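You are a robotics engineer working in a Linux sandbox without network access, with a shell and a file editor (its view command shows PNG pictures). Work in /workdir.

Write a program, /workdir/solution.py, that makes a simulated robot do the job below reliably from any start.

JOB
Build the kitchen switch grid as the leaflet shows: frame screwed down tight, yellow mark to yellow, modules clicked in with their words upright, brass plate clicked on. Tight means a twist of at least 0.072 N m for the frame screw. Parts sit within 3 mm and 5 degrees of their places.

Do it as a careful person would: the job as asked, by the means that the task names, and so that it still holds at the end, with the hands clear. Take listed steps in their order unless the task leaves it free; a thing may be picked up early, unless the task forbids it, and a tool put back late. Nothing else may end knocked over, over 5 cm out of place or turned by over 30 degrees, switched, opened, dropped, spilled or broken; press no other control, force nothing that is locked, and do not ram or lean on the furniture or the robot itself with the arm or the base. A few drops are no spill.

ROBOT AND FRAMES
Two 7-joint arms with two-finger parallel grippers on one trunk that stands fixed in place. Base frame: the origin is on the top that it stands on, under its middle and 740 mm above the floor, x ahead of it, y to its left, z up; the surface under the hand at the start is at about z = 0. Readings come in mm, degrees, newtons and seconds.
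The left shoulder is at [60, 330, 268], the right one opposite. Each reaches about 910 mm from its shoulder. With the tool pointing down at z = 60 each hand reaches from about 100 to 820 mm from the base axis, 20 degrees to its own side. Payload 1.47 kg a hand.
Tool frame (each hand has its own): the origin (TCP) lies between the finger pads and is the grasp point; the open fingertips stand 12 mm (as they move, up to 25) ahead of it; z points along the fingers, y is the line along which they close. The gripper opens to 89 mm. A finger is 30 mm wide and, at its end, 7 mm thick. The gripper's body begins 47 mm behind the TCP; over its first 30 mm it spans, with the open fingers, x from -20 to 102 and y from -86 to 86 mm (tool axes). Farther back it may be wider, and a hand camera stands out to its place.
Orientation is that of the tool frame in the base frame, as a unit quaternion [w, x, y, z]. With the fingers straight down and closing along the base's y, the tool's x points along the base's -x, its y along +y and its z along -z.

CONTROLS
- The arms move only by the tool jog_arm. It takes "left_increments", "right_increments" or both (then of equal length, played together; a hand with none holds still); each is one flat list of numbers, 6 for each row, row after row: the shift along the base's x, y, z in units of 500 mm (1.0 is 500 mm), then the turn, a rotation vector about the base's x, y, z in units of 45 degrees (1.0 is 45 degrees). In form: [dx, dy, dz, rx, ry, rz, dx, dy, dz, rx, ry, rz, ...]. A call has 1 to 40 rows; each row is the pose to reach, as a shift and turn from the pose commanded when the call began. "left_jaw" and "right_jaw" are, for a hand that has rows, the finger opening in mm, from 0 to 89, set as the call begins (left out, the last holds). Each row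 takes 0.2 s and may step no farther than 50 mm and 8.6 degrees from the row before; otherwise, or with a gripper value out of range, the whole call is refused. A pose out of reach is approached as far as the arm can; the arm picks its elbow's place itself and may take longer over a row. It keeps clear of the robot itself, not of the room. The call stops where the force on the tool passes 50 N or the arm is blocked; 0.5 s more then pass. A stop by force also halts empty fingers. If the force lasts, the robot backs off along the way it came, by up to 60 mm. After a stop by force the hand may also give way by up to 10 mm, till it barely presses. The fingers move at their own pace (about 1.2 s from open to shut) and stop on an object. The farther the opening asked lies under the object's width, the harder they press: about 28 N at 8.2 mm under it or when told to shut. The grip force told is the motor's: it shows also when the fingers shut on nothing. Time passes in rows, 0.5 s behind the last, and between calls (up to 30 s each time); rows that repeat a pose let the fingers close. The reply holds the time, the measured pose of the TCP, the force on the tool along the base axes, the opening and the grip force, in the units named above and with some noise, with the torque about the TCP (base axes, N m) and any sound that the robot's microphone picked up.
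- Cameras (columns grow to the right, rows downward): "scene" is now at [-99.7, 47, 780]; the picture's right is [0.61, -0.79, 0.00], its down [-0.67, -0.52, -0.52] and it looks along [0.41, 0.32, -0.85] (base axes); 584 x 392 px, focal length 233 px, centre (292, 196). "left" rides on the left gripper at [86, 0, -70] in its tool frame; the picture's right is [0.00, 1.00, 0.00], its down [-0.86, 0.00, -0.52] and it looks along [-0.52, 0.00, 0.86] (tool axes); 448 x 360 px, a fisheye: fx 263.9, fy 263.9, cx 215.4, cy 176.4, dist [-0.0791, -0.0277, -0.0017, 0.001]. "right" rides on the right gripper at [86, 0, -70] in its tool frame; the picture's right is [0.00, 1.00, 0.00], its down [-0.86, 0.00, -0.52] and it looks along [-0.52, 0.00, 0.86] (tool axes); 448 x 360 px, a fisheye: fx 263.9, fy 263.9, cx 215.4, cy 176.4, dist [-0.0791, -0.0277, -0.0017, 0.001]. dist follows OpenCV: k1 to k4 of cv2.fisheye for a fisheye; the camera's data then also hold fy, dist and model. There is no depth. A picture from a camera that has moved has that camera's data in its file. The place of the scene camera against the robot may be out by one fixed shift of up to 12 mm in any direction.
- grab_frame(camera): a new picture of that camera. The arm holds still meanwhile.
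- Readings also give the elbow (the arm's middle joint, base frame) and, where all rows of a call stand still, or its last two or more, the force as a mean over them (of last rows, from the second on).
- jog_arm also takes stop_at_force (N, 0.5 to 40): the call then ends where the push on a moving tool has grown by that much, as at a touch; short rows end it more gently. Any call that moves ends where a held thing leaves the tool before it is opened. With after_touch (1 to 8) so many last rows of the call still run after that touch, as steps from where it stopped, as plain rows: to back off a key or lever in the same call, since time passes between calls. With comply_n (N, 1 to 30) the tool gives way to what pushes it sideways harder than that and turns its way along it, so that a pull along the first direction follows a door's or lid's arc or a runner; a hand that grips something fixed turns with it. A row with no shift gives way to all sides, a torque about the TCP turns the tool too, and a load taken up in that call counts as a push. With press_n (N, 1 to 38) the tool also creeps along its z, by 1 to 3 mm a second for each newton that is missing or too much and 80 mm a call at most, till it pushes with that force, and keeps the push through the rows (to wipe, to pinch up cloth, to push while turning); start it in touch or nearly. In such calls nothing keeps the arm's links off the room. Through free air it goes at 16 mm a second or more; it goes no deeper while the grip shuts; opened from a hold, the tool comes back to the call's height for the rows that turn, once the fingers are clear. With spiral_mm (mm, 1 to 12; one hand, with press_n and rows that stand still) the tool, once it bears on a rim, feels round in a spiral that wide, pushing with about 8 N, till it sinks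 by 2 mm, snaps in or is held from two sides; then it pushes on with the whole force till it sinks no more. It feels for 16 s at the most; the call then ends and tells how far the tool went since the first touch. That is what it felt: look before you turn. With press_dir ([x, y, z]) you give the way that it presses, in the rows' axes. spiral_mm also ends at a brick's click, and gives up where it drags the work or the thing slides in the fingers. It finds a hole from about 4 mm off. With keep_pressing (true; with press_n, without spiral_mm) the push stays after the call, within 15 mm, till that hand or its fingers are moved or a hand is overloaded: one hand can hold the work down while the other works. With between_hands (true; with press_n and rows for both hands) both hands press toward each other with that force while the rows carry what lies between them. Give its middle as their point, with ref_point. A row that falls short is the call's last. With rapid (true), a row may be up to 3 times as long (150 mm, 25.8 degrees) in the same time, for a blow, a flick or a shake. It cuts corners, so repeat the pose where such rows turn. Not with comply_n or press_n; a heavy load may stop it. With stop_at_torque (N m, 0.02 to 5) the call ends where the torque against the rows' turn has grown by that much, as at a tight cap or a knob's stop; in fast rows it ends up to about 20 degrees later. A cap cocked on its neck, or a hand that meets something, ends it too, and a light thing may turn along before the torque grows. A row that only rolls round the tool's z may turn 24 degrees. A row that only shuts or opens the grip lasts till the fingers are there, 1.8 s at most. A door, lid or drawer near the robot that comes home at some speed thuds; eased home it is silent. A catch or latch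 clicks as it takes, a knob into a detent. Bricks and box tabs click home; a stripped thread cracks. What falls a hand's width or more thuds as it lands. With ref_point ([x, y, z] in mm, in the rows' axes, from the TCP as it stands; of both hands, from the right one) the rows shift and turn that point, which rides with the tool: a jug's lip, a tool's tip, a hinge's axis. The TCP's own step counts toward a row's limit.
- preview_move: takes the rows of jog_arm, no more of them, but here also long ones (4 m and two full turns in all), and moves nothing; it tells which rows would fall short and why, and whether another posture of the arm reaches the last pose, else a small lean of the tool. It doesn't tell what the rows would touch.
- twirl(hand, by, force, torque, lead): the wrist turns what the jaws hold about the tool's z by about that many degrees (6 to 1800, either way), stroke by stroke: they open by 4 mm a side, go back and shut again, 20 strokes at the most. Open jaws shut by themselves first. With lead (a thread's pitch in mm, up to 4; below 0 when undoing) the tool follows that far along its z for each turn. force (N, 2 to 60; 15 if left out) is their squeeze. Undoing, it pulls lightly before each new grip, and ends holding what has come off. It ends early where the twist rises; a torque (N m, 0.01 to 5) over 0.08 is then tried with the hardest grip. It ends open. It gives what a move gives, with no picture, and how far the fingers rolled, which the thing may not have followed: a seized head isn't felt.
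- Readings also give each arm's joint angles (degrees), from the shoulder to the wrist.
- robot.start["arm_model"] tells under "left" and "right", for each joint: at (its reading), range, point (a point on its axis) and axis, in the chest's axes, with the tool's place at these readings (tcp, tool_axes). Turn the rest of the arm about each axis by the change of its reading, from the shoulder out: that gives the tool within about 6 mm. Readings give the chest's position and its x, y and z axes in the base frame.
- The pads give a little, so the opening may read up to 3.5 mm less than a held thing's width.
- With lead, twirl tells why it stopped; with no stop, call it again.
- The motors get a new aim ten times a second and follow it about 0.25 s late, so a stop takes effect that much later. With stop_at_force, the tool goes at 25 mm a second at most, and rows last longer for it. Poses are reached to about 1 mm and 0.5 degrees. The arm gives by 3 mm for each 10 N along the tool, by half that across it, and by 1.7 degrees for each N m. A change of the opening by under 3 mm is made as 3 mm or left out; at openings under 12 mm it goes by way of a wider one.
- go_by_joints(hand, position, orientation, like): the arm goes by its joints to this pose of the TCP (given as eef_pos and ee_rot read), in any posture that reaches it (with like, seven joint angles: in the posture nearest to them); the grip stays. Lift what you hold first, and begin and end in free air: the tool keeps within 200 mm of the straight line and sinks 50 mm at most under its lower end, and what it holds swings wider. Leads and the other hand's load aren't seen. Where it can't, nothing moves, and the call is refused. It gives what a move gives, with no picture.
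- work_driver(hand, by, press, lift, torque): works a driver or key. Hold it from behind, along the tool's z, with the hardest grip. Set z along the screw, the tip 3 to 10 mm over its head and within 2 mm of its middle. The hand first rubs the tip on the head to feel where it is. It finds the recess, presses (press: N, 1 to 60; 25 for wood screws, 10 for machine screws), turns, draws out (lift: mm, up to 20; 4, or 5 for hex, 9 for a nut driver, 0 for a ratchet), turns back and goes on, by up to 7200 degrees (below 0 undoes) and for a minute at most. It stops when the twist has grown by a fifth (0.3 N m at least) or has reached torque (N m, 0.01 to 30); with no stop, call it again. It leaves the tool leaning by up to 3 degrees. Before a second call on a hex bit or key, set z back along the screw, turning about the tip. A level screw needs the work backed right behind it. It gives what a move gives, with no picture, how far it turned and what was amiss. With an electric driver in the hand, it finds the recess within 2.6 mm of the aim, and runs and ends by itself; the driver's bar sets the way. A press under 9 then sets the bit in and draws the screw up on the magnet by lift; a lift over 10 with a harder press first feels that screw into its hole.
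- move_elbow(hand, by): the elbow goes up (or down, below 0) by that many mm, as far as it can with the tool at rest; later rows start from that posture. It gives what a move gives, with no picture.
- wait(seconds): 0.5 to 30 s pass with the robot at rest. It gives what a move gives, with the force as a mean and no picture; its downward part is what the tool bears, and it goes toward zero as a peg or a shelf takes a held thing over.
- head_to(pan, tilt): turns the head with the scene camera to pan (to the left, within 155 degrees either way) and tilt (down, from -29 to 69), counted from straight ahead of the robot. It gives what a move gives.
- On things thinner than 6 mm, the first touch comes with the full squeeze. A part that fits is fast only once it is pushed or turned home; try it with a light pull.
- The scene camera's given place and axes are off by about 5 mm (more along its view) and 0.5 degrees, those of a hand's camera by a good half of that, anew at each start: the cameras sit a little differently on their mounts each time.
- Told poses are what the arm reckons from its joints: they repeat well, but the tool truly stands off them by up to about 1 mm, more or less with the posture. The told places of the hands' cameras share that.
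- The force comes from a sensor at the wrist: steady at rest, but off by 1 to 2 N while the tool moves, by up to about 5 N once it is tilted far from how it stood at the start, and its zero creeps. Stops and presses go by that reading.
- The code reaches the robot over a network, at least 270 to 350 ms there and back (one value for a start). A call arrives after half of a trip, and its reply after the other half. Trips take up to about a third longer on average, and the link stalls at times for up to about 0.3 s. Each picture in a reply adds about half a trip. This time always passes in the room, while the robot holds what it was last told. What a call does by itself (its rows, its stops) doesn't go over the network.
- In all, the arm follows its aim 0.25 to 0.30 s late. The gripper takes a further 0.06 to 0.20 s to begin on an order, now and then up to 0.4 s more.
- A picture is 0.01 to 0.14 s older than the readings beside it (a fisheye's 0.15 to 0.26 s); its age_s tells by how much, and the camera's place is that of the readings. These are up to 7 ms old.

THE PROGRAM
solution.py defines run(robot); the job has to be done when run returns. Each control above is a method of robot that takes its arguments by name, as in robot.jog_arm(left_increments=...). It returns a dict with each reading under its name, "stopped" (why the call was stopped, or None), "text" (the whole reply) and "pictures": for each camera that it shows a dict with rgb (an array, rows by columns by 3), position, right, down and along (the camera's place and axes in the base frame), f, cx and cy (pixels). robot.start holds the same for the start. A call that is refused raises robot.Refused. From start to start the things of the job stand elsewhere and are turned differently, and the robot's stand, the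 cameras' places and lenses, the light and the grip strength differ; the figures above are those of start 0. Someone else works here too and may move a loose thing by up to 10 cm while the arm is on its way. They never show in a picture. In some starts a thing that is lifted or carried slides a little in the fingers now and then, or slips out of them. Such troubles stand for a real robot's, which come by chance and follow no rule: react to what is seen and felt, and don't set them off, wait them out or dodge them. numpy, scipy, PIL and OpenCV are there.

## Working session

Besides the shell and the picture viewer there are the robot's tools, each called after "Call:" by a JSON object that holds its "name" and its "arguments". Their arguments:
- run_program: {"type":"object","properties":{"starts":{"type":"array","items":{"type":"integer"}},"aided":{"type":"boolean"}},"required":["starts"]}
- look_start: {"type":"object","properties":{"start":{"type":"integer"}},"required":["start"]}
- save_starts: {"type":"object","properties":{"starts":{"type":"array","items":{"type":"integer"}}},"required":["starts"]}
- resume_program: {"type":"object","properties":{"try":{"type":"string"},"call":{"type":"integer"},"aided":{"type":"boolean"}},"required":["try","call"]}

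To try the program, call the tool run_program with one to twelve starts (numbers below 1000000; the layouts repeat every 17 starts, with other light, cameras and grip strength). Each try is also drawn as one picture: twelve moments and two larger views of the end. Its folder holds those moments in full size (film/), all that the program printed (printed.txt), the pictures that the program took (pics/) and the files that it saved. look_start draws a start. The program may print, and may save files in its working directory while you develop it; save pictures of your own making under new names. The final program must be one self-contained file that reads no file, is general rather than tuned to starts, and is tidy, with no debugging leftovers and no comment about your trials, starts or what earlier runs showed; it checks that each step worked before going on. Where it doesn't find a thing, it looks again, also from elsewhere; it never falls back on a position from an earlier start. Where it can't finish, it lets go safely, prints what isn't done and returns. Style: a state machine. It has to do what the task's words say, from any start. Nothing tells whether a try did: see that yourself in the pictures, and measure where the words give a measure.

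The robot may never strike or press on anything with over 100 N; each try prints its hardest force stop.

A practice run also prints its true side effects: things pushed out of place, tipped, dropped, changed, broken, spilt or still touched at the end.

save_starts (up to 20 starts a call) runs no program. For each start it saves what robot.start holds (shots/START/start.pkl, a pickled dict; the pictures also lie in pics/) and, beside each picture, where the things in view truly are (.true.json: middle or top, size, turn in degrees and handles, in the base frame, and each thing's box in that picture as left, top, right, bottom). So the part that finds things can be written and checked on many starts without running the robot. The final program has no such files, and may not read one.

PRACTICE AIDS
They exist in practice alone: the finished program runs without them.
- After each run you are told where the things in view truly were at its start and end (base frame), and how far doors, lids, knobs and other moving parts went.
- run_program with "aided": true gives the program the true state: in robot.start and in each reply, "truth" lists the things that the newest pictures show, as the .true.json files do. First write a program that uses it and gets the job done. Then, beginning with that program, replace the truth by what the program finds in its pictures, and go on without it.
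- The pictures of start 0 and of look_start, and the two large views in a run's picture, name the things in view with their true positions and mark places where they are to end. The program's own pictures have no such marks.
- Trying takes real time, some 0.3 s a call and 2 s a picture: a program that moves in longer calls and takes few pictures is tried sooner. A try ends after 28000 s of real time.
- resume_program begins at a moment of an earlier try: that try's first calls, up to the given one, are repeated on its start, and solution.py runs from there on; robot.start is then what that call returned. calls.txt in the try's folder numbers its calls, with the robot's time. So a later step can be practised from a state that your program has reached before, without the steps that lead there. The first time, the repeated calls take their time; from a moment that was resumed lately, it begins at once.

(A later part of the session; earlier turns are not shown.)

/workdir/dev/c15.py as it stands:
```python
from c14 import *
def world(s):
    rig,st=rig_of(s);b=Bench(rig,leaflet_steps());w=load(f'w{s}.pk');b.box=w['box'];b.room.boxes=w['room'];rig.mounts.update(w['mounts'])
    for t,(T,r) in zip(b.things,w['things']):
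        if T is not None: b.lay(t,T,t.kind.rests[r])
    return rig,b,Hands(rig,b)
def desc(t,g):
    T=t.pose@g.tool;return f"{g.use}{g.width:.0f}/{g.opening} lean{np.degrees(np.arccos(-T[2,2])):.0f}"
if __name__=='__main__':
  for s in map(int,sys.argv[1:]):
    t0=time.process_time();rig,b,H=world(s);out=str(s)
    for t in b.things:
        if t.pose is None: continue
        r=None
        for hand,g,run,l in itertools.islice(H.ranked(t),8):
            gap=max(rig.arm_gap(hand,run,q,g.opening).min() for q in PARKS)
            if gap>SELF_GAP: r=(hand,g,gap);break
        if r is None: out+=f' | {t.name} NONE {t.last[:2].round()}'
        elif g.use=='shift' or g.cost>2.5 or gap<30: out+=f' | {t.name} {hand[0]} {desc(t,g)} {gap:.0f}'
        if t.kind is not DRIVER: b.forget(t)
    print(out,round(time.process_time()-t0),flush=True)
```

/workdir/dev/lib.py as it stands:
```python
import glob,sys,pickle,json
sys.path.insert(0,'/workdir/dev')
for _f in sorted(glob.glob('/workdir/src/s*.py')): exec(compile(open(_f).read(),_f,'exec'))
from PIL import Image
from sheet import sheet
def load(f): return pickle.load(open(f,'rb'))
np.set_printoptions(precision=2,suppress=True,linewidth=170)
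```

```bash
cd /workdir/dev; cat /tmp/bash_jobs.1000/29462ff6bf16/rc /tmp/bash_jobs.1000/29462ff6bf16/stderr; head -c 2500 o1.txt; echo ....; head -c 2500 o2.txt; ps aux | grep m1.py | head
```

```text
layout 0
   no side view fridge switch
   jog unreachable left [259.79 299.83  85.61] [-12. -51.  30. 178.  29.  52.  79.]
   jog unreachable left [259.78 268.83  85.61] [ 17. -44.   0. 178.   0.  46. 107.]
The switch grid is built.
  calls 293 go 82 cpu 39 [291. 300.] [(174, 13, 138), (190, -22, 142), (190, 22, 142), (206, -13, 138), (280, -21, 138), (280, -20, 136), (280, 21, 138), (300, -121, 188), (300, -79, 212)]
layout 1
The switch grid is built.
  calls 300 go 89 cpu 21 [340.  50.] [(169, 18, 193), (171, 16, 210), (174, 13, 138), (190, -22, 142), (190, 22, 142), (206, -13, 138), (209, -16, 190)]
layout 2
The switch grid is built.
  calls 317 go 97 cpu 20 [340.   0.] [(174, 13, 138), (190, -22, 142), (190, -21, 188), (190, 21, 212), (190, 22, 142), (206, -13, 138), (209, -16, 140)]
layout 3
The switch grid is built.
  calls 304 go 93 cpu 18 [340. -50.] [(171, -16, 190), (174, 13, 138), (190, -22, 142), (190, 20, 136), (206, -13, 138), (209, 16, 210)]
layout 4
The switch grid is built.
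  calls 297 go 86 cpu 17 [339. -50.] [(171, 16, 140), (190, -21, 188), (190, 21, 212), (206, -13, 138), (300, 75, 140), (300, 79, 138), (300, 80, 141), (300, 121, 138), (300, 122, 142)]
layout 5
PICK: no hand gets at the right screw
FIND: find
FIND: find
FIND: find
FIND: find
FIND: find
FIND: find
FIND: find
Not done: right screw not fitted, oven switch not fitted, hob switch not fitted, fridge switch not fitted, neon not fitted, middle fuse not fitted, right fuse not fitted, brass plate not fitted, left screw not tight, right screw not tight
  calls 43 go 10 cpu 2 [340.  50.] [(300, -122, 142)]
layout 6
The switch grid is built.
  calls 314 go 93 cpu 19 [340.  50.] [(174, 13, 138), (206, -13, 138), (300, -122, 142), (300, -121, 188), (300, -79, 138), (300, -79, 212), (300, -78, 142)]
layout 7
The switch grid is built.
  calls 316 go 96 cpu 18 [340. -50.] [(174, 13, 138), (190, -22, 142), (190, -21, 188), (190, -18, 134), (190, 21, 212), (190, 22, 142), (206, -13, 138)]
....
layout 9
The switch grid is built.
  calls 324 go 94 cpu 26 [340.  49.] [(174, 13, 138), (190, -20, 136), (190, 20, 136), (206, -13, 138), (300, -122, 142), (300, -121, 188), (300, -79, 138), (300, -79, 212), (300, -78, 142)]
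layout 10
The switch grid is built.
  calls 298 go 87 cpu 21 [ 340. -150.] [(300, 78, 142), (300, 79, 138), (300, 79, 188), (300, 121, 138), (300, 121, 212), (300, 122, 142)]
layout 11
The switch grid is built.
  calls 310 go 90 cpu 22 [340.  50.] [(174, 13, 138), (190, -22, 142), (190, -21, 188), (190, 21, 212), (190, 22, 142), (206, -13, 138)]
layout 12
The switch grid is built.
  calls 326 go 97 cpu 21 [340. -51.] [(174, 13, 138), (206, -13, 138), (209, -16, 140), (300, 78, 142), (300, 79, 138), (300, 79, 248), (300, 121, 272)]
layout 13
The switch grid is built.
  calls 325 go 96 cpu 22 [339. -50.] [(174, 13, 138), (190, -22, 142), (190, -21, 188), (190, 20, 136), (190, 21, 212), (190, 22, 142), (206, -13, 138)]
layout 14
The switch grid is built.
  calls 291 go 80 cpu 17 [340. 150.] [(300, -122, 142), (300, -121, 138), (300, -121, 188), (300, -79, 138), (300, -79, 212), (300, -78, 142)]
layout 15
The switch grid is built.
  calls 314 go 85 cpu 18 [339. 250.] [(240, -92, 142), (280, -21, 138), (300, -122, 142), (300, -121, 138), (300, -121, 188), (300, -79, 138), (300, -79, 212)]
layout 16
The switch grid is built.
  calls 311 go 90 cpu 18 [340. -50.] [(171, -16, 190), (171, 16, 140), (174, 13, 138), (190, -22, 142), (190, 22, 142), (206, -13, 138), (209, -16, 140), (209, 16, 210)]
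agent     6275  0.0  0.0   4320  2640 ?        S    18:35   0:00 grep m1.pycat: /tmp/bash_jobs.1000/29462ff6bf16/rc: No such file or directory
```

```bash
pkill -f m1.py; cd /workdir; wc -l src/*.py; cat dev/m1.py; cat dev/build.sh
```

```text
   88 src/s00_head.py
  118 src/s10_arm.py
  292 src/s20_rig.py
  276 src/s30_sight.py
  197 src/s40_things.py
  301 src/s50_bench.py
  226 src/s60_hands.py
  188 src/s70_fit.py
  172 src/s80_job.py
 1858 total
from c15 import *
import lib
class Mock:
    class Refused(Exception): pass
    def __init__(s,n):
        s.start=load(f'/workdir/shots/{n}/start.pkl');s.now=dict(s.start)
        s.A={h:Arm(s.start['arm_model'][h],np.array(s.start['chest position'])) for h in HANDS};s.n=0;s.want=0;s.go=0;s.min={}
    def q(s,h): return np.array(s.now[h+'_joint angles'])
    def set(s,h,q):
        T=s.A[h].tcp(q);x,y,z,w=Rotation.from_matrix(T[:3,:3]).as_quat();s.now=dict(s.now);s.n+=1
        s.now.update({h+'_eef_pos':list(T[:3,3]),h+'_ee_rot':[w,x,y,z],h+'_joint angles':list(q),'stopped':None,'text':'snap','t':s.n});return s.now
    def go_by_joints(s,hand,position,orientation,like): s.go+=1;return s.set(hand,np.array(like))
    def jog_arm(s,**k):
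        h='left' if 'left_increments' in k else 'right';r=np.array(k[h+'_increments'][-6:]);T=s.A[h].tcp(s.q(h))
        G=pose(T[:3,3]+r[:3]*500,cv2.Rodrigues(np.radians(r[3:]*45))[0]@T[:3,:3]);q,ok=s.A[h].solve([G],s.q(h))
        if not ok[0]: print('   jog unreachable',h,G[:3,3],q[0].round())
        s.set(h,q[0])
        if h+'_jaw' in k: s.now[h+'_grip_width']=k[h+'_jaw'] or s.want;s.want=0
        return s.now
    def twirl(s,hand,**k): return dict(s.now,stopped='twist 0.1 N m')
    def work_driver(s,hand,**k): s.jog_arm(**{hand+'_increments':[0,0,-10/500,0,0,0]});return dict(s.now,stopped='twist')
    def wait(s,**k): return s.now
    def preview_move(s,**k): return dict(text='ok',stopped=None)
class FV:
    def __init__(s,rig,c): s.camera=c
Bench.snap=lambda self,c:FV(self.rig,c)
Bench.confirm=lambda self,t,v:bool(v)
Bench.measure_held=lambda self,t,v,o:([pose()]*len(v),(o and len(v)<2 and print('   no side view',t.name)))[0]
import builtins
G=Bench.__init__.__globals__
G['word_below']=lambda v,T:1;G['fit']=lambda sh,v,T,*a:T;G['likeness']=lambda *a:[1]
_c=Hands.close_on
def c(self,h,g,n,**k): self.rig.robot.want=g.width;_c(self,h,g,n)
_rd=Fitter.run_down
def rd(self,s):
    j=self.rig.jaws;self.rig.jaws=lambda h,o:j(h,o or 8.8);_rd(self,s);self.rig.jaws=j
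Fitter.run_down=rd
_mt=Hands.meeting
def mt(self,*a):
    r=_mt(self,*a);self.rig.robot.meet=r and self.rig.arms[a[1]].tcp(r[1][0])[:3,3].round();return r
Hands.meeting=mt
_ho=Hands.hand_over
def ho(self,t): _ho(self,t);M.append(tuple(self.rig.robot.meet.astype(int).tolist()))
Hands.hand_over=ho;M=[]
Hands.close_on=c
def nofind(self,t,d): raise Trouble('find')
Bench.find=nofind
for s in map(int,sys.argv[1:]):
    t0=time.process_time();m=Mock(s);j=Job(m);b=j.bench;w=load(f'w{s}.pk');b.box=w['box'];b.room.boxes=w['room'];j.surveyed=True
    for t,(T,r) in zip(b.things,w['things']):
        if T is not None: b.lay(t,T,t.kind.rests[r])
    if s in(6,): t=b.things[2];b.lay(t,flat(*min(tt(s,'frame screw'),key=lambda u:-np.linalg.norm(u['centre'][:2]-b.things[1].last[:2]))['centre'][:2],30)@SCREW.rests[0].pose,SCREW.rests[0])
    print('layout',s);j.run(State.NEXT);print('  calls',m.n,'go',m.go,'cpu',round(time.process_time()-t0),b.box[:2,3].round(),sorted(set(M)),flush=True);M.clear()
#!/bin/bash
# build.sh [dev|final] [state.st STATE]
cd /workdir
if [ "$1" = final ]; then cat src/s*.py > solution.py; else cat src/s*.py dev/hook.py > solution.py; fi
if [ -n "$2" ]; then python3 - "$2" "$3" <<'PY'
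import sys,pickle,base64
s=open('solution.py').read();b=base64.b64encode(pickle.dumps((pickle.load(open(sys.argv[1],'rb')),sys.argv[2]))).decode()
open('solution.py','w').write(s.replace('_RESUME = None',f'_RESUME = "{b}"'))
PY
fi
python3 -m py_compile solution.py && wc -l solution.py
```

```bash
cd /workdir; cat src/s00_head.py src/s10_arm.py src/s20_rig.py
```

```text
"""Builds the kitchen switch grid: frame, two screws, six modules, brass plate.

Screws, modules and the driver lie on their sides, so one hand picks each up and hands it
to the other, which takes it end-on and fits it from above.  Lengths are in mm, angles in
degrees.  The box frame has x along a row of modules and y toward the yellow mark.
"""
import copy
import itertools
import re
from dataclasses import dataclass, replace
from enum import Enum, auto

import cv2
import numpy as np
from scipy.spatial.transform import Rotation

HANDS = ('left', 'right')
OTHER = {'left': 'right', 'right': 'left'}
X, Y, Z = np.eye(3)


class Trouble(Exception):
    """A step did not work out; the state machine decides what to do about it."""


class Askew(Trouble):
    """A thing lies so badly in the fingers that it has to be taken anew."""


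# ---------------------------------------------------------------- poses (4 x 4 matrices)

def unit(v):
    v = np.asarray(v, float)
    return v / (np.linalg.norm(v, axis=-1, keepdims=True) + 1e-12)


def pose(position=(0, 0, 0), axes=None):
    T = np.eye(4)
    T[:3, 3] = position
    if axes is not None:
        T[:3, :3] = axes
    return T


def shift(x=0.0, y=0.0, z=0.0):
    return pose((x, y, z))


def turn(axis, degrees):
    return pose(axes=cv2.Rodrigues(unit(axis) * np.radians(degrees))[0])


def flat(x, y, yaw, z=0.0):
    return shift(x, y, z) @ turn(Z, yaw)


def inverse(T):
    return pose(-T[:3, :3].T @ T[:3, 3], T[:3, :3].T)


def apply(T, points):
    return np.asarray(points, float) @ T[:3, :3].T + T[:3, 3]


def heading(v):
    return float(np.degrees(np.arctan2(v[1], v[0])))


def wrap(degrees, period=360.0):
    return (degrees + period / 2) % period - period / 2


def turn_between(A, B):
    """Rotation vector in degrees, about the base axes, that takes pose A to pose B."""
    return np.degrees(Rotation.from_matrix(B[:3, :3] @ A[:3, :3].T).as_rotvec())


def apart(A, B):
    return np.linalg.norm(A[:3, 3] - B[:3, 3]), np.linalg.norm(turn_between(A, B))


def down(position, yaw, tilt=0.0):
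    """Tool pointing down with its camera looking along yaw; tilt leans the fingers that way."""
    return flat(*position[:2], yaw, position[2]) @ turn(Y, 180 - tilt)


def span(low, high, step):
    return np.arange(low, high + step / 2, step)


# ---------------------------------------------------------------- the robot's own shape

def chain(link, a, b, radius, count):
    return [(link, *p, radius) for p in np.linspace(a, b, count)]


# Balls (link, x, y, z, radius) that fill the right arm standing straight up; the left mirrors it.
ARM_BALLS = np.array(
    chain(0, (0, 0, 20), (0, 0, 140), 50, 4) + chain(1, (0, 0, 185), (0, 0, 268), 50, 3)
    + chain(2, (0, 72, 268), (0, 80, 385), 48, 4) + chain(2, (0, 40, 385), (0, 0, 385), 46, 2)
    + chain(2, (0, 0, 425), (0, 0, 465), 46, 2) + chain(3, (5, 0, 505), (52, 0, 561), 46, 3)
    + chain(4, (52, -68, 561), (-25, -72, 695), 46, 4) + chain(4, (-25, -35, 695), (-25, 0, 700), 43, 2)
    + chain(5, (-25, 0, 745), (-25, 0, 785), 42, 2) + chain(5, (-25, -35, 825), (-25, -62, 903), 36, 3)
    + chain(6, (-25, -5, 903), (-60, 10, 903), 42, 2) + chain(6, (-101, 0, 890), (-101, 0, 980), 42, 4))
CAMERA = pose((86.3, 0, -69.9), np.transpose([(0, 1, 0), (-0.8557, 0, -0.5175), (-0.5175, 0, 0.8557)]))


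def camera_pose(picture):
    axes = np.transpose([picture[axis] for axis in ('right', 'down', 'along')])
    return pose(picture['position'], Rotation.from_matrix(axes).as_matrix())


def finger_reach(opening):
    """How far the fingertips stand ahead of the TCP."""
    return float(np.interp(opening, (0, 20, 34, 45, 60, 75, 89), (23.6, 24.4, 24, 22.8, 20.2, 16.5, 11.4)))


def hand_balls(opening):
    """Balls (x, y, z, radius) in the tool frame that fill the gripper and its camera."""
    tip, half = finger_reach(opening), opening / 2
    balls = [(0, y, z, r) for y, z, r in ((0, -135, 42), (-18, -112, 38), (18, -112, 38), (0, -75, 26),
                                          (-32, -78, 26), (32, -78, 26))]
    balls += [(86, 0, -70, 21), (70, 0, -100, 14), (50, 0, -125, 14)]
    for side in (-1, 1):
        balls += [(x, side * (half + 3.5), tip - 3.5, 3.5) for x in (-11.5, -6, 0, 6, 11.5)]
        balls += [(x, side * (half + 5.5), tip - z, 5.5) for x in (-9.5, 0, 9.5) for z in (14, 25, 36)]
        balls += [(x, side * (half + out), tip - z, 12) for x in (-6, 6)
                  for out, z in ((14, 50), (28, 60), (26 - half / 4, 80))]
    return np.array(balls, float)


POST_BALLS = np.array([(0, 0, 20, 52), (0, 0, 60, 40), (45, 0, 95, 28), (10, 0, 100, 32)]
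                      + [(*p, 24) for p in np.linspace((0, 0, 130), (-150, 0, 760), 20)], float)


class Arm:
    """Kinematics of one arm, for many postures at once."""

    def __init__(self, model, chest):
        self.limits = np.array(model['range'], float)
        self.points = np.array(model['point']) + chest
        self.axes = unit(model['axis'])
        self.tool = pose(np.array(model['tcp']) + chest,
                         Rotation.from_matrix(np.transpose(model['tool_axes'])).as_matrix())
        upright = self.links(-np.array([model['at']], float))[0]
        self.points = np.array([apply(T, p) for T, p in zip(upright, self.points)])
        self.axes = np.array([T[:3, :3] @ a for T, a in zip(upright, self.axes)])
        self.tool = upright[7] @ self.tool
        self.foot = self.points[0] * (1, 1, 0)
        self.sense = np.sign(self.axes.sum(1))

    def links(self, q):
        """Motion of the foot and the seven links away from the upright posture."""
        a = np.radians(q)[..., None, None]
        K = np.cross(np.eye(3), self.axes[:, None, :])
        R = np.eye(3) + np.sin(a) * K + (1 - np.cos(a)) * (K @ K)
        T = np.tile(np.eye(4), (len(q), 8, 1, 1))
        T[:, 1:, :3, :3] = R
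        T[:, 1:, :3, 3] = self.points - np.einsum('njab,jb->nja', R, self.points)
        for j in range(2, 8):
            T[:, j] = T[:, j - 1] @ T[:, j]
        return T

    def tcp(self, q):
        return self.links(np.array([q], float))[0, 7] @ self.tool

    def solve(self, goals, start=None, swing=0.0):
        """Joint angles for the tool poses, and which of them are reached within the limits."""
        goals = np.asarray(goals)
        if start is None:
            out = goals[:, :3, 3] - 200 * goals[:, :3, 2] - self.foot
            q = np.tile([0, -15, swing, 130, 0, 65, 0.0], (len(goals), 1))
            q[:, 0] = np.degrees(np.arctan2(out[:, 1], out[:, 0])) * self.sense[0] - 0.8 * swing
            now = self.links(q)[:, 7] @ self.tool
            x = np.einsum('nab,na->nb', now[:, :3, :3], goals[:, :3, 0])
            q[:, 6] = np.degrees(np.arctan2(x[:, 1], x[:, 0])) * self.sense[6]
        else:
            q = np.array(np.broadcast_to(start, (len(goals), 7)), float)
        for _ in range(22):
            T = self.links(q)
            now = T[:, 7] @ self.tool
            axes = np.einsum('njab,jb->nja', T[:, :7, :3, :3], self.axes)
            points = np.einsum('njab,jb->nja', T[:, :7, :3, :3], self.points) + T[:, :7, :3, 3]
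            twist = Rotation.from_matrix(goals[:, :3, :3] @ now[:, :3, :3].transpose(0, 2, 1)).as_rotvec()
            error = np.c_[goals[:, :3, 3] - now[:, :3, 3], 200 * twist]
            J = np.concatenate([np.cross(axes, now[:, None, :3, 3] - points), 200 * axes], 2)
            J[:, 2] = 0
            step = J @ np.linalg.solve(J.transpose(0, 2, 1) @ J + 60 * np.eye(6), error[..., None])
            step = np.degrees(step[..., 0])
            q += step / np.maximum(1, np.abs(step).max(1, keepdims=True) / 25)
            q[:, 1::2] = np.clip(q[:, 1::2], self.limits[1::2, 0] + (3, 28, 3), self.limits[1::2, 1] - 3)
        if start is None:
            q[:, ::2] = wrap(q[:, ::2])
        return q, (np.linalg.norm(error, axis=1) < 0.7) & (np.abs(q[:, ::2]) < 168).all(1)

    def balls(self, q, opening, load=None):
        """Centres, radii and link numbers of the balls of arm, gripper (7) and load (8)."""
        T = self.links(np.atleast_2d(q))
        hand = hand_balls(opening)
        link = np.r_[ARM_BALLS[:, 0], [7] * len(hand)]
        if load is not None:
            hand, link = np.r_[hand, load], np.r_[link, [8] * len(load)]
        centres = np.r_[ARM_BALLS[:, 1:4] * (1, self.sense[0], 1) + self.foot, apply(self.tool, hand[:, :3])]
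        T = T[:, np.minimum(link, 7).astype(int)]
        centres = np.einsum('nkab,kb->nka', T[..., :3, :3], centres) + T[..., :3, 3]
        return centres, np.r_[ARM_BALLS[:, 4], hand[:, 3]], link


# ---------------------------------------------------------------- moving the arms

SELF_GAP = 10.0    # between parts of the robot
ROOM_GAP = 22.0    # between a travelling arm and the things on the table

# Postures for the arm that is not needed; the last ones turn its shoulder housing away.
PARKS = np.array([(a, -25, 0, 130, 0, 75, 0) for a in (-30, -10, -50, 10, 30)]
                 + [(s, 0, a - s, 108, 0, 72, 0) for s in (-110, -155, 125) for a in (-25, 0, -45)
                    if abs(a - s) < 165], float)


class Room:
    """The things to keep clear of, as boxes: name -> list of (pose of the middle, half size)."""

    def __init__(self):
        self.boxes = {}

    def put(self, name, T, boxes):
        self.boxes[name] = [(T @ pose(np.add(low, high) / 2), np.subtract(high, low) / 2) for low, high in boxes]

    def drop(self, name):
        self.boxes.pop(name, None)

    def distance(self, points, skip=()):
        nearest = np.full(points.shape[:-1], 999.0)
        for name, boxes in self.boxes.items():
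            for T, half in () if name in skip else boxes:
                out = np.abs((points - T[:3, 3]) @ T[:3, :3]) - half
                d = np.linalg.norm(np.maximum(out, 0), axis=-1) + np.minimum(out.max(-1), 0)
                nearest = np.minimum(nearest, d)
        return nearest


def ball_gap(centres, radii, others, other_radii):
    """Least gap between the balls of each posture and some fixed balls."""
    d2 = (centres ** 2).sum(-1)[..., None] + (others ** 2).sum(-1)[..., None, :] \
        - 2 * centres @ np.swapaxes(others, -1, -2)
    return (np.sqrt(np.maximum(d2, 0)) - radii[:, None] - other_radii).min((-1, -2))


def clicks(reply):
    return bool(re.search('snap|click', reply['text']))


class Rig:
    """The robot's controls, with poses as matrices and paths that keep clear of the room."""

    def __init__(self, robot):
        self.robot, self.now, self.room = robot, robot.start, Room()
        chest = np.array(self.now['chest position'])
        self.arms = {h: Arm(self.now['arm_model'][h], chest) for h in HANDS}
        self.aim = {h: self.tool(h) for h in HANDS}
        self.load = dict.fromkeys(HANDS)
        # A hand camera's told pose is off by a shift in the base frame and by a small pose on its mount.
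        self.camera_shift = {h: (camera_pose(self.now['pictures'][h]) @ inverse(CAMERA) - self.tool(h))[:3, 3]
                             for h in HANDS}
        self.mounts = {camera: np.eye(4) for camera in (*HANDS, 'scene')}

    def call(self, control, **arguments):
        try:
            reply = getattr(self.robot, control)(**arguments)
        except self.robot.Refused as refusal:
            raise Trouble(f'{control} was refused: {refusal}') from None
        if 'left_eef_pos' in reply:
            self.now = reply
        return reply

    def tool(self, hand):
        w, x, y, z = self.now[hand + '_ee_rot']
        return pose(self.now[hand + '_eef_pos'], Rotation.from_quat([x, y, z, w]).as_matrix())

    def joints(self, hand):
        return np.array(self.now[hand + '_joint angles'], float)

    def width(self, hand):
        return self.now[hand + '_grip_width']

    def balls(self, hand, q=None, opening=None):
        return self.arms[hand].balls(self.joints(hand) if q is None else q,
                                     self.width(hand) if opening is None else opening, self.load[hand])

    # -- clearances

    def room_gap(self, hand, q, opening=None, skip=()):
        centres, radii, link = self.balls(hand, q, opening)
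        centres, radii = centres[:, link > 2], radii[link > 2]
        over_table = centres[..., 2] + 6 * (radii < 6)    # the fingertips may go down to the table
        return (np.minimum(self.room.distance(centres, skip), over_table) - radii).min(1)

    def body_gap(self, hand, q, opening=None):
        """Gap to the post, to the other arm's foot and to the arm's own lower links."""
        centres, radii, link = self.balls(hand, q, opening)
        fixed = np.r_[POST_BALLS, ARM_BALLS[ARM_BALLS[:, 0] < 2, 1:] + np.r_[self.arms[OTHER[hand]].foot, 0]]
        return np.minimum(ball_gap(centres[:, link > 2], radii[link > 2], fixed[:, :3], fixed[:, 3]),
                          ball_gap(centres[:, link > 5], radii[link > 5], centres[:, link < 3], radii[link < 3]))

    def arm_gap(self, hand, q, other_q=None, opening=None):
        centres, radii, link = self.balls(hand, q, opening)
        others, other_radii, _ = self.balls(OTHER[hand], other_q)
        return ball_gap(centres[:, link > 1], radii[link > 1], others[0], other_radii)

    def postures(self, hand, goals, opening=None, skip=(), gap=4.0, loaded=True):
        """For each run of tool poses (goals[i][j]): joint angles, and their worth (below 0: unfit)."""
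        goals = np.asarray(goals)
        arm, load = self.arms[hand], self.load[hand]
        self.load[hand] = load if loaded else None
        best, worth = np.zeros((*goals.shape[:2], 7)), np.full(len(goals), -999.0)
        for swing in (0, 30, -30):
            todo = np.flatnonzero(worth < 8)
            if not len(todo):
                break
            q, run, value = None, [], np.full(len(todo), 25.0)
            for j in range(goals.shape[1]):
                q, reached = arm.solve(goals[todo, j], q, swing)
                value = np.min([value, np.where(reached, 164 - np.abs(q[:, 6]), -99),
                                (self.body_gap(hand, q, opening) - SELF_GAP) / 2.5,
                                4 * (self.room_gap(hand, q, opening, skip) - gap)], 0)
                run.append(q)
            better = value > worth[todo] + (3 if swing else 0) * (worth[todo] > 0)
            best[todo[better]], worth[todo[better]] = np.stack(run, 1)[better], value[better]
        self.load[hand] = load
        return best, worth

    # -- long moves, by the joints

    def leg_is_clear(self, hand, a, b, room_gap):
        q = np.linspace(a, b, 3 + int(np.abs(b - a).max() / 5))
        tcp = (self.arms[hand].links(q)[:, 7] @ self.arms[hand].tool)[:, :3, 3]
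        if (np.linalg.norm(tcp - np.linspace(tcp[0], tcp[-1], len(q)), axis=1).max() > 160
                or tcp[:, 2].min() < min(tcp[0, 2], tcp[-1, 2]) - 35):
            return False
        from_ends = np.linalg.norm(tcp[:, None] - tcp[[0, -1]], axis=2)
        for gap, wanted in ((self.room_gap, room_gap), (self.body_gap, SELF_GAP + 6), (self.arm_gap, SELF_GAP + 12)):
            g = gap(hand, q)
            if (g < np.minimum(wanted, (g[[0, -1]] - 1.5 + 0.04 * from_ends).min(1))).any():
                return False
        return True

    def route(self, hand, goal):
        """The cheapest chain of clear joint moves to a posture, or None."""
        arm, here = self.arms[hand], self.joints(hand)
        if self.leg_is_clear(hand, here, goal, ROOM_GAP):
            return [goal]
        nodes = [here, goal]
        for q in (here, goal):
            T = arm.tcp(q)
            moves = [shift(z=70), shift(z=160), pose(-70 * T[:3, 2])]
            moves += [pose(70 * np.array([np.cos(a), np.sin(a), 0.7])) for a in np.radians(range(0, 360, 60))]
            lifted, reached = arm.solve([m @ T for m in moves], q)
            nodes += list(lifted[reached])
        for azimuth in range(-40, 101, 28):
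            for lean, bend in ((-25, 125), (5, 95)):
                nodes.append(np.array([azimuth, lean, 0, bend, 0, 180 - lean - bend, (here[6] + goal[6]) / 2]))
        nodes = np.array(nodes)
        free = np.min([self.room_gap(hand, nodes), self.body_gap(hand, nodes), self.arm_gap(hand, nodes)], 0)
        nodes = nodes[(free > SELF_GAP + 8) | (np.arange(len(nodes)) < 2)]
        cost = np.abs(nodes[:, None] - nodes) @ [1, 1, 0.5, 1, 0.3, 0.3, 0.2] + 40
        frontier, done = [(cost[0, j] + cost[j, 1], cost[0, j], [0, j]) for j in range(2, len(nodes))], {0}
        while frontier:
            frontier.sort(key=lambda entry: -entry[0])
            _, spent, path = frontier.pop()
            i = path[-1]
            if i in done or not self.leg_is_clear(hand, nodes[path[-2]], nodes[i], ROOM_GAP):
                continue
            if i == 1:
                return list(nodes[path[1:]])
            done.add(i)
            frontier += [(spent + cost[i, j] + cost[j, 1] * (j != 1), spent + cost[i, j], path + [j])
                         for j in range(len(nodes)) if j not in done]
        return None

    def follow(self, hand, route):
        for q in route:
            T = self.arms[hand].tcp(q)
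            x, y, z, w = Rotation.from_matrix(T[:3, :3]).as_quat().tolist()
            reply = self.call('go_by_joints', hand=hand, position=T[:3, 3].tolist(), orientation=[w, x, y, z],
                              like=q.tolist())
            self.aim[hand] = self.tool(hand)
            if reply['stopped']:
                raise Trouble(f'the {hand} arm was stopped on its way: {reply["stopped"]}')

    def park(self, hand, busy, opening=None):
        """Move this arm to where it leaves most room for the postures 'busy' of the other."""
        parks = PARKS.copy()
        parks[:, 6] = np.clip(self.joints(hand)[6], -130, 130)
        parks = parks[self.room_gap(hand, parks) > ROOM_GAP]
        gaps = np.array([self.arm_gap(OTHER[hand], busy, q, opening).min() for q in parks])
        enough = min(70, gaps.max(initial=0) - 4)
        for i in np.argsort(-np.minimum(gaps, enough), kind='stable')[:5]:
            if np.abs(parks[i] - self.joints(hand)).max() < 12:
                return
            route = self.route(hand, parks[i])
            if route:
                return self.follow(hand, route)

    def travel(self, hand, run, opening=None, together=False):
        """Go to the first of some postures; unless they work together, the other arm makes room for all."""
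        run = np.atleast_2d(run)
        if not together and self.arm_gap(hand, run, opening=opening).min() < 45:
            self.park(OTHER[hand], run, opening)
            if self.arm_gap(hand, run, opening=opening).min() < SELF_GAP:
                raise Trouble(f'the other arm cannot make room for the {hand} one')
        route = self.route(hand, run[0])
        if not route and not together:
            self.park(OTHER[hand], np.r_[run, np.linspace(self.joints(hand), run[0], 8)], opening)
            route = self.route(hand, run[0])
        if not route:
            raise Trouble(f'no clear way for the {hand} arm')
        self.follow(hand, route)

    def reach(self, hand, runs, opening=None, skip=(), gap=4.0, together=False):
        """Travel to the start of the first of several runs of tool poses that the arm can do."""
        q, worth = self.postures(hand, runs, opening, skip, gap)
        if together:
            worth = np.minimum(worth, (self.arm_gap(hand, q[:, 0], opening=opening) - 3 * SELF_GAP) / 4)
        trouble = Trouble(f'out of reach of the {hand} arm')
        for i in np.argsort(-np.minimum(worth, 8), kind='stable')[:4]:
            if worth[i] > 0:
                try:
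                    self.travel(hand, q[i], opening, together)
                    return i
                except Trouble as refusal:
                    trouble = refusal
        raise trouble

    # -- short moves, in a straight line

    def rows(self, hand, goal, step, hold=0):
        start = self.aim[hand]
        way, rotation = goal[:3, 3] - start[:3, 3], turn_between(start, goal)
        count = int(np.clip(np.ceil(max(np.linalg.norm(way) / step, np.linalg.norm(rotation) / 7)), 1, 40 - hold))
        rows = np.outer(np.minimum(np.arange(1, count + hold + 1) / count, 1), np.r_[way / 500, rotation / 45])
        return {hand + '_increments': rows.ravel().tolist()}

    def allows(self, hand, goal):
        """Whether the robot would make this straight move in full."""
        return 'fall short' not in self.call('preview_move', **self.rows(hand, goal, 25))['text']

    def jog(self, hand, goal=None, step=30.0, hold=0, jaw=None, **options):
        goal = self.aim[hand] if goal is None else goal
        if jaw is not None:
            options[hand + '_jaw'] = float(jaw)
        reply = self.call('jog_arm', **self.rows(hand, goal, step, hold), **options)
        missed = reply['stopped'] or 'press_n' in options or apart(goal, self.tool(hand))[0] > 1.5
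        self.aim[hand] = self.tool(hand) if missed else goal
        return reply

    def move(self, hand, goal, step=30.0):
        """A straight move through free air that has to arrive."""
        for _ in range(3):
            reply = self.jog(hand, goal, step, 1)
            off, angle = apart(goal, self.tool(hand))
            if reply['stopped']:
                raise Trouble(f'the {hand} hand was stopped: {reply["stopped"]}')
            if off < 1.5 and angle < 1.2:
                return
            self.aim[hand] = self.tool(hand)
        if off > 4 or angle > 3:
            raise Trouble(f'the {hand} hand falls short by {off:.0f} mm')

    def touch(self, hand, goal, force=3.0, step=2.0):
        """Feel along a straight line; tells whether the hand met something."""
        return bool(self.jog(hand, goal, step, stop_at_force=force)['stopped'])

    def jaws(self, hand, opening):
        self.jog(hand, hold=2, jaw=opening)
        return self.width(hand)

    def press(self, hand, force, rows, give=2.0):
        """Push along the fingers without side load; tells whether something clicked."""
        return clicks(self.jog(hand, hold=rows, press_n=force, comply_n=give))

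    def rub(self, hand, radius, force):
        """Go once round a level circle while pressing."""
        angles = np.radians(span(0, 360, 30))
        rows = np.zeros((len(angles) + 2, 6))
        rows[:-2, :2] = radius / 500 * np.c_[np.cos(angles), np.sin(angles)]
        self.call('jog_arm', **{hand + '_increments': rows.ravel().tolist()}, press_n=force)
        self.aim[hand] = self.tool(hand)

    def ease(self, hand):
        """Take the load off a hand that presses, without moving what it holds."""
        for _ in range(3):
            if np.linalg.norm(self.now[hand + '_force']) < 5:
                return
            self.press(hand, 1, 3, give=1)

    def over(self, hand, goal):
        """How far the tool stands above a pose."""
        return self.tool(hand)[2, 3] - goal[2, 3]
```

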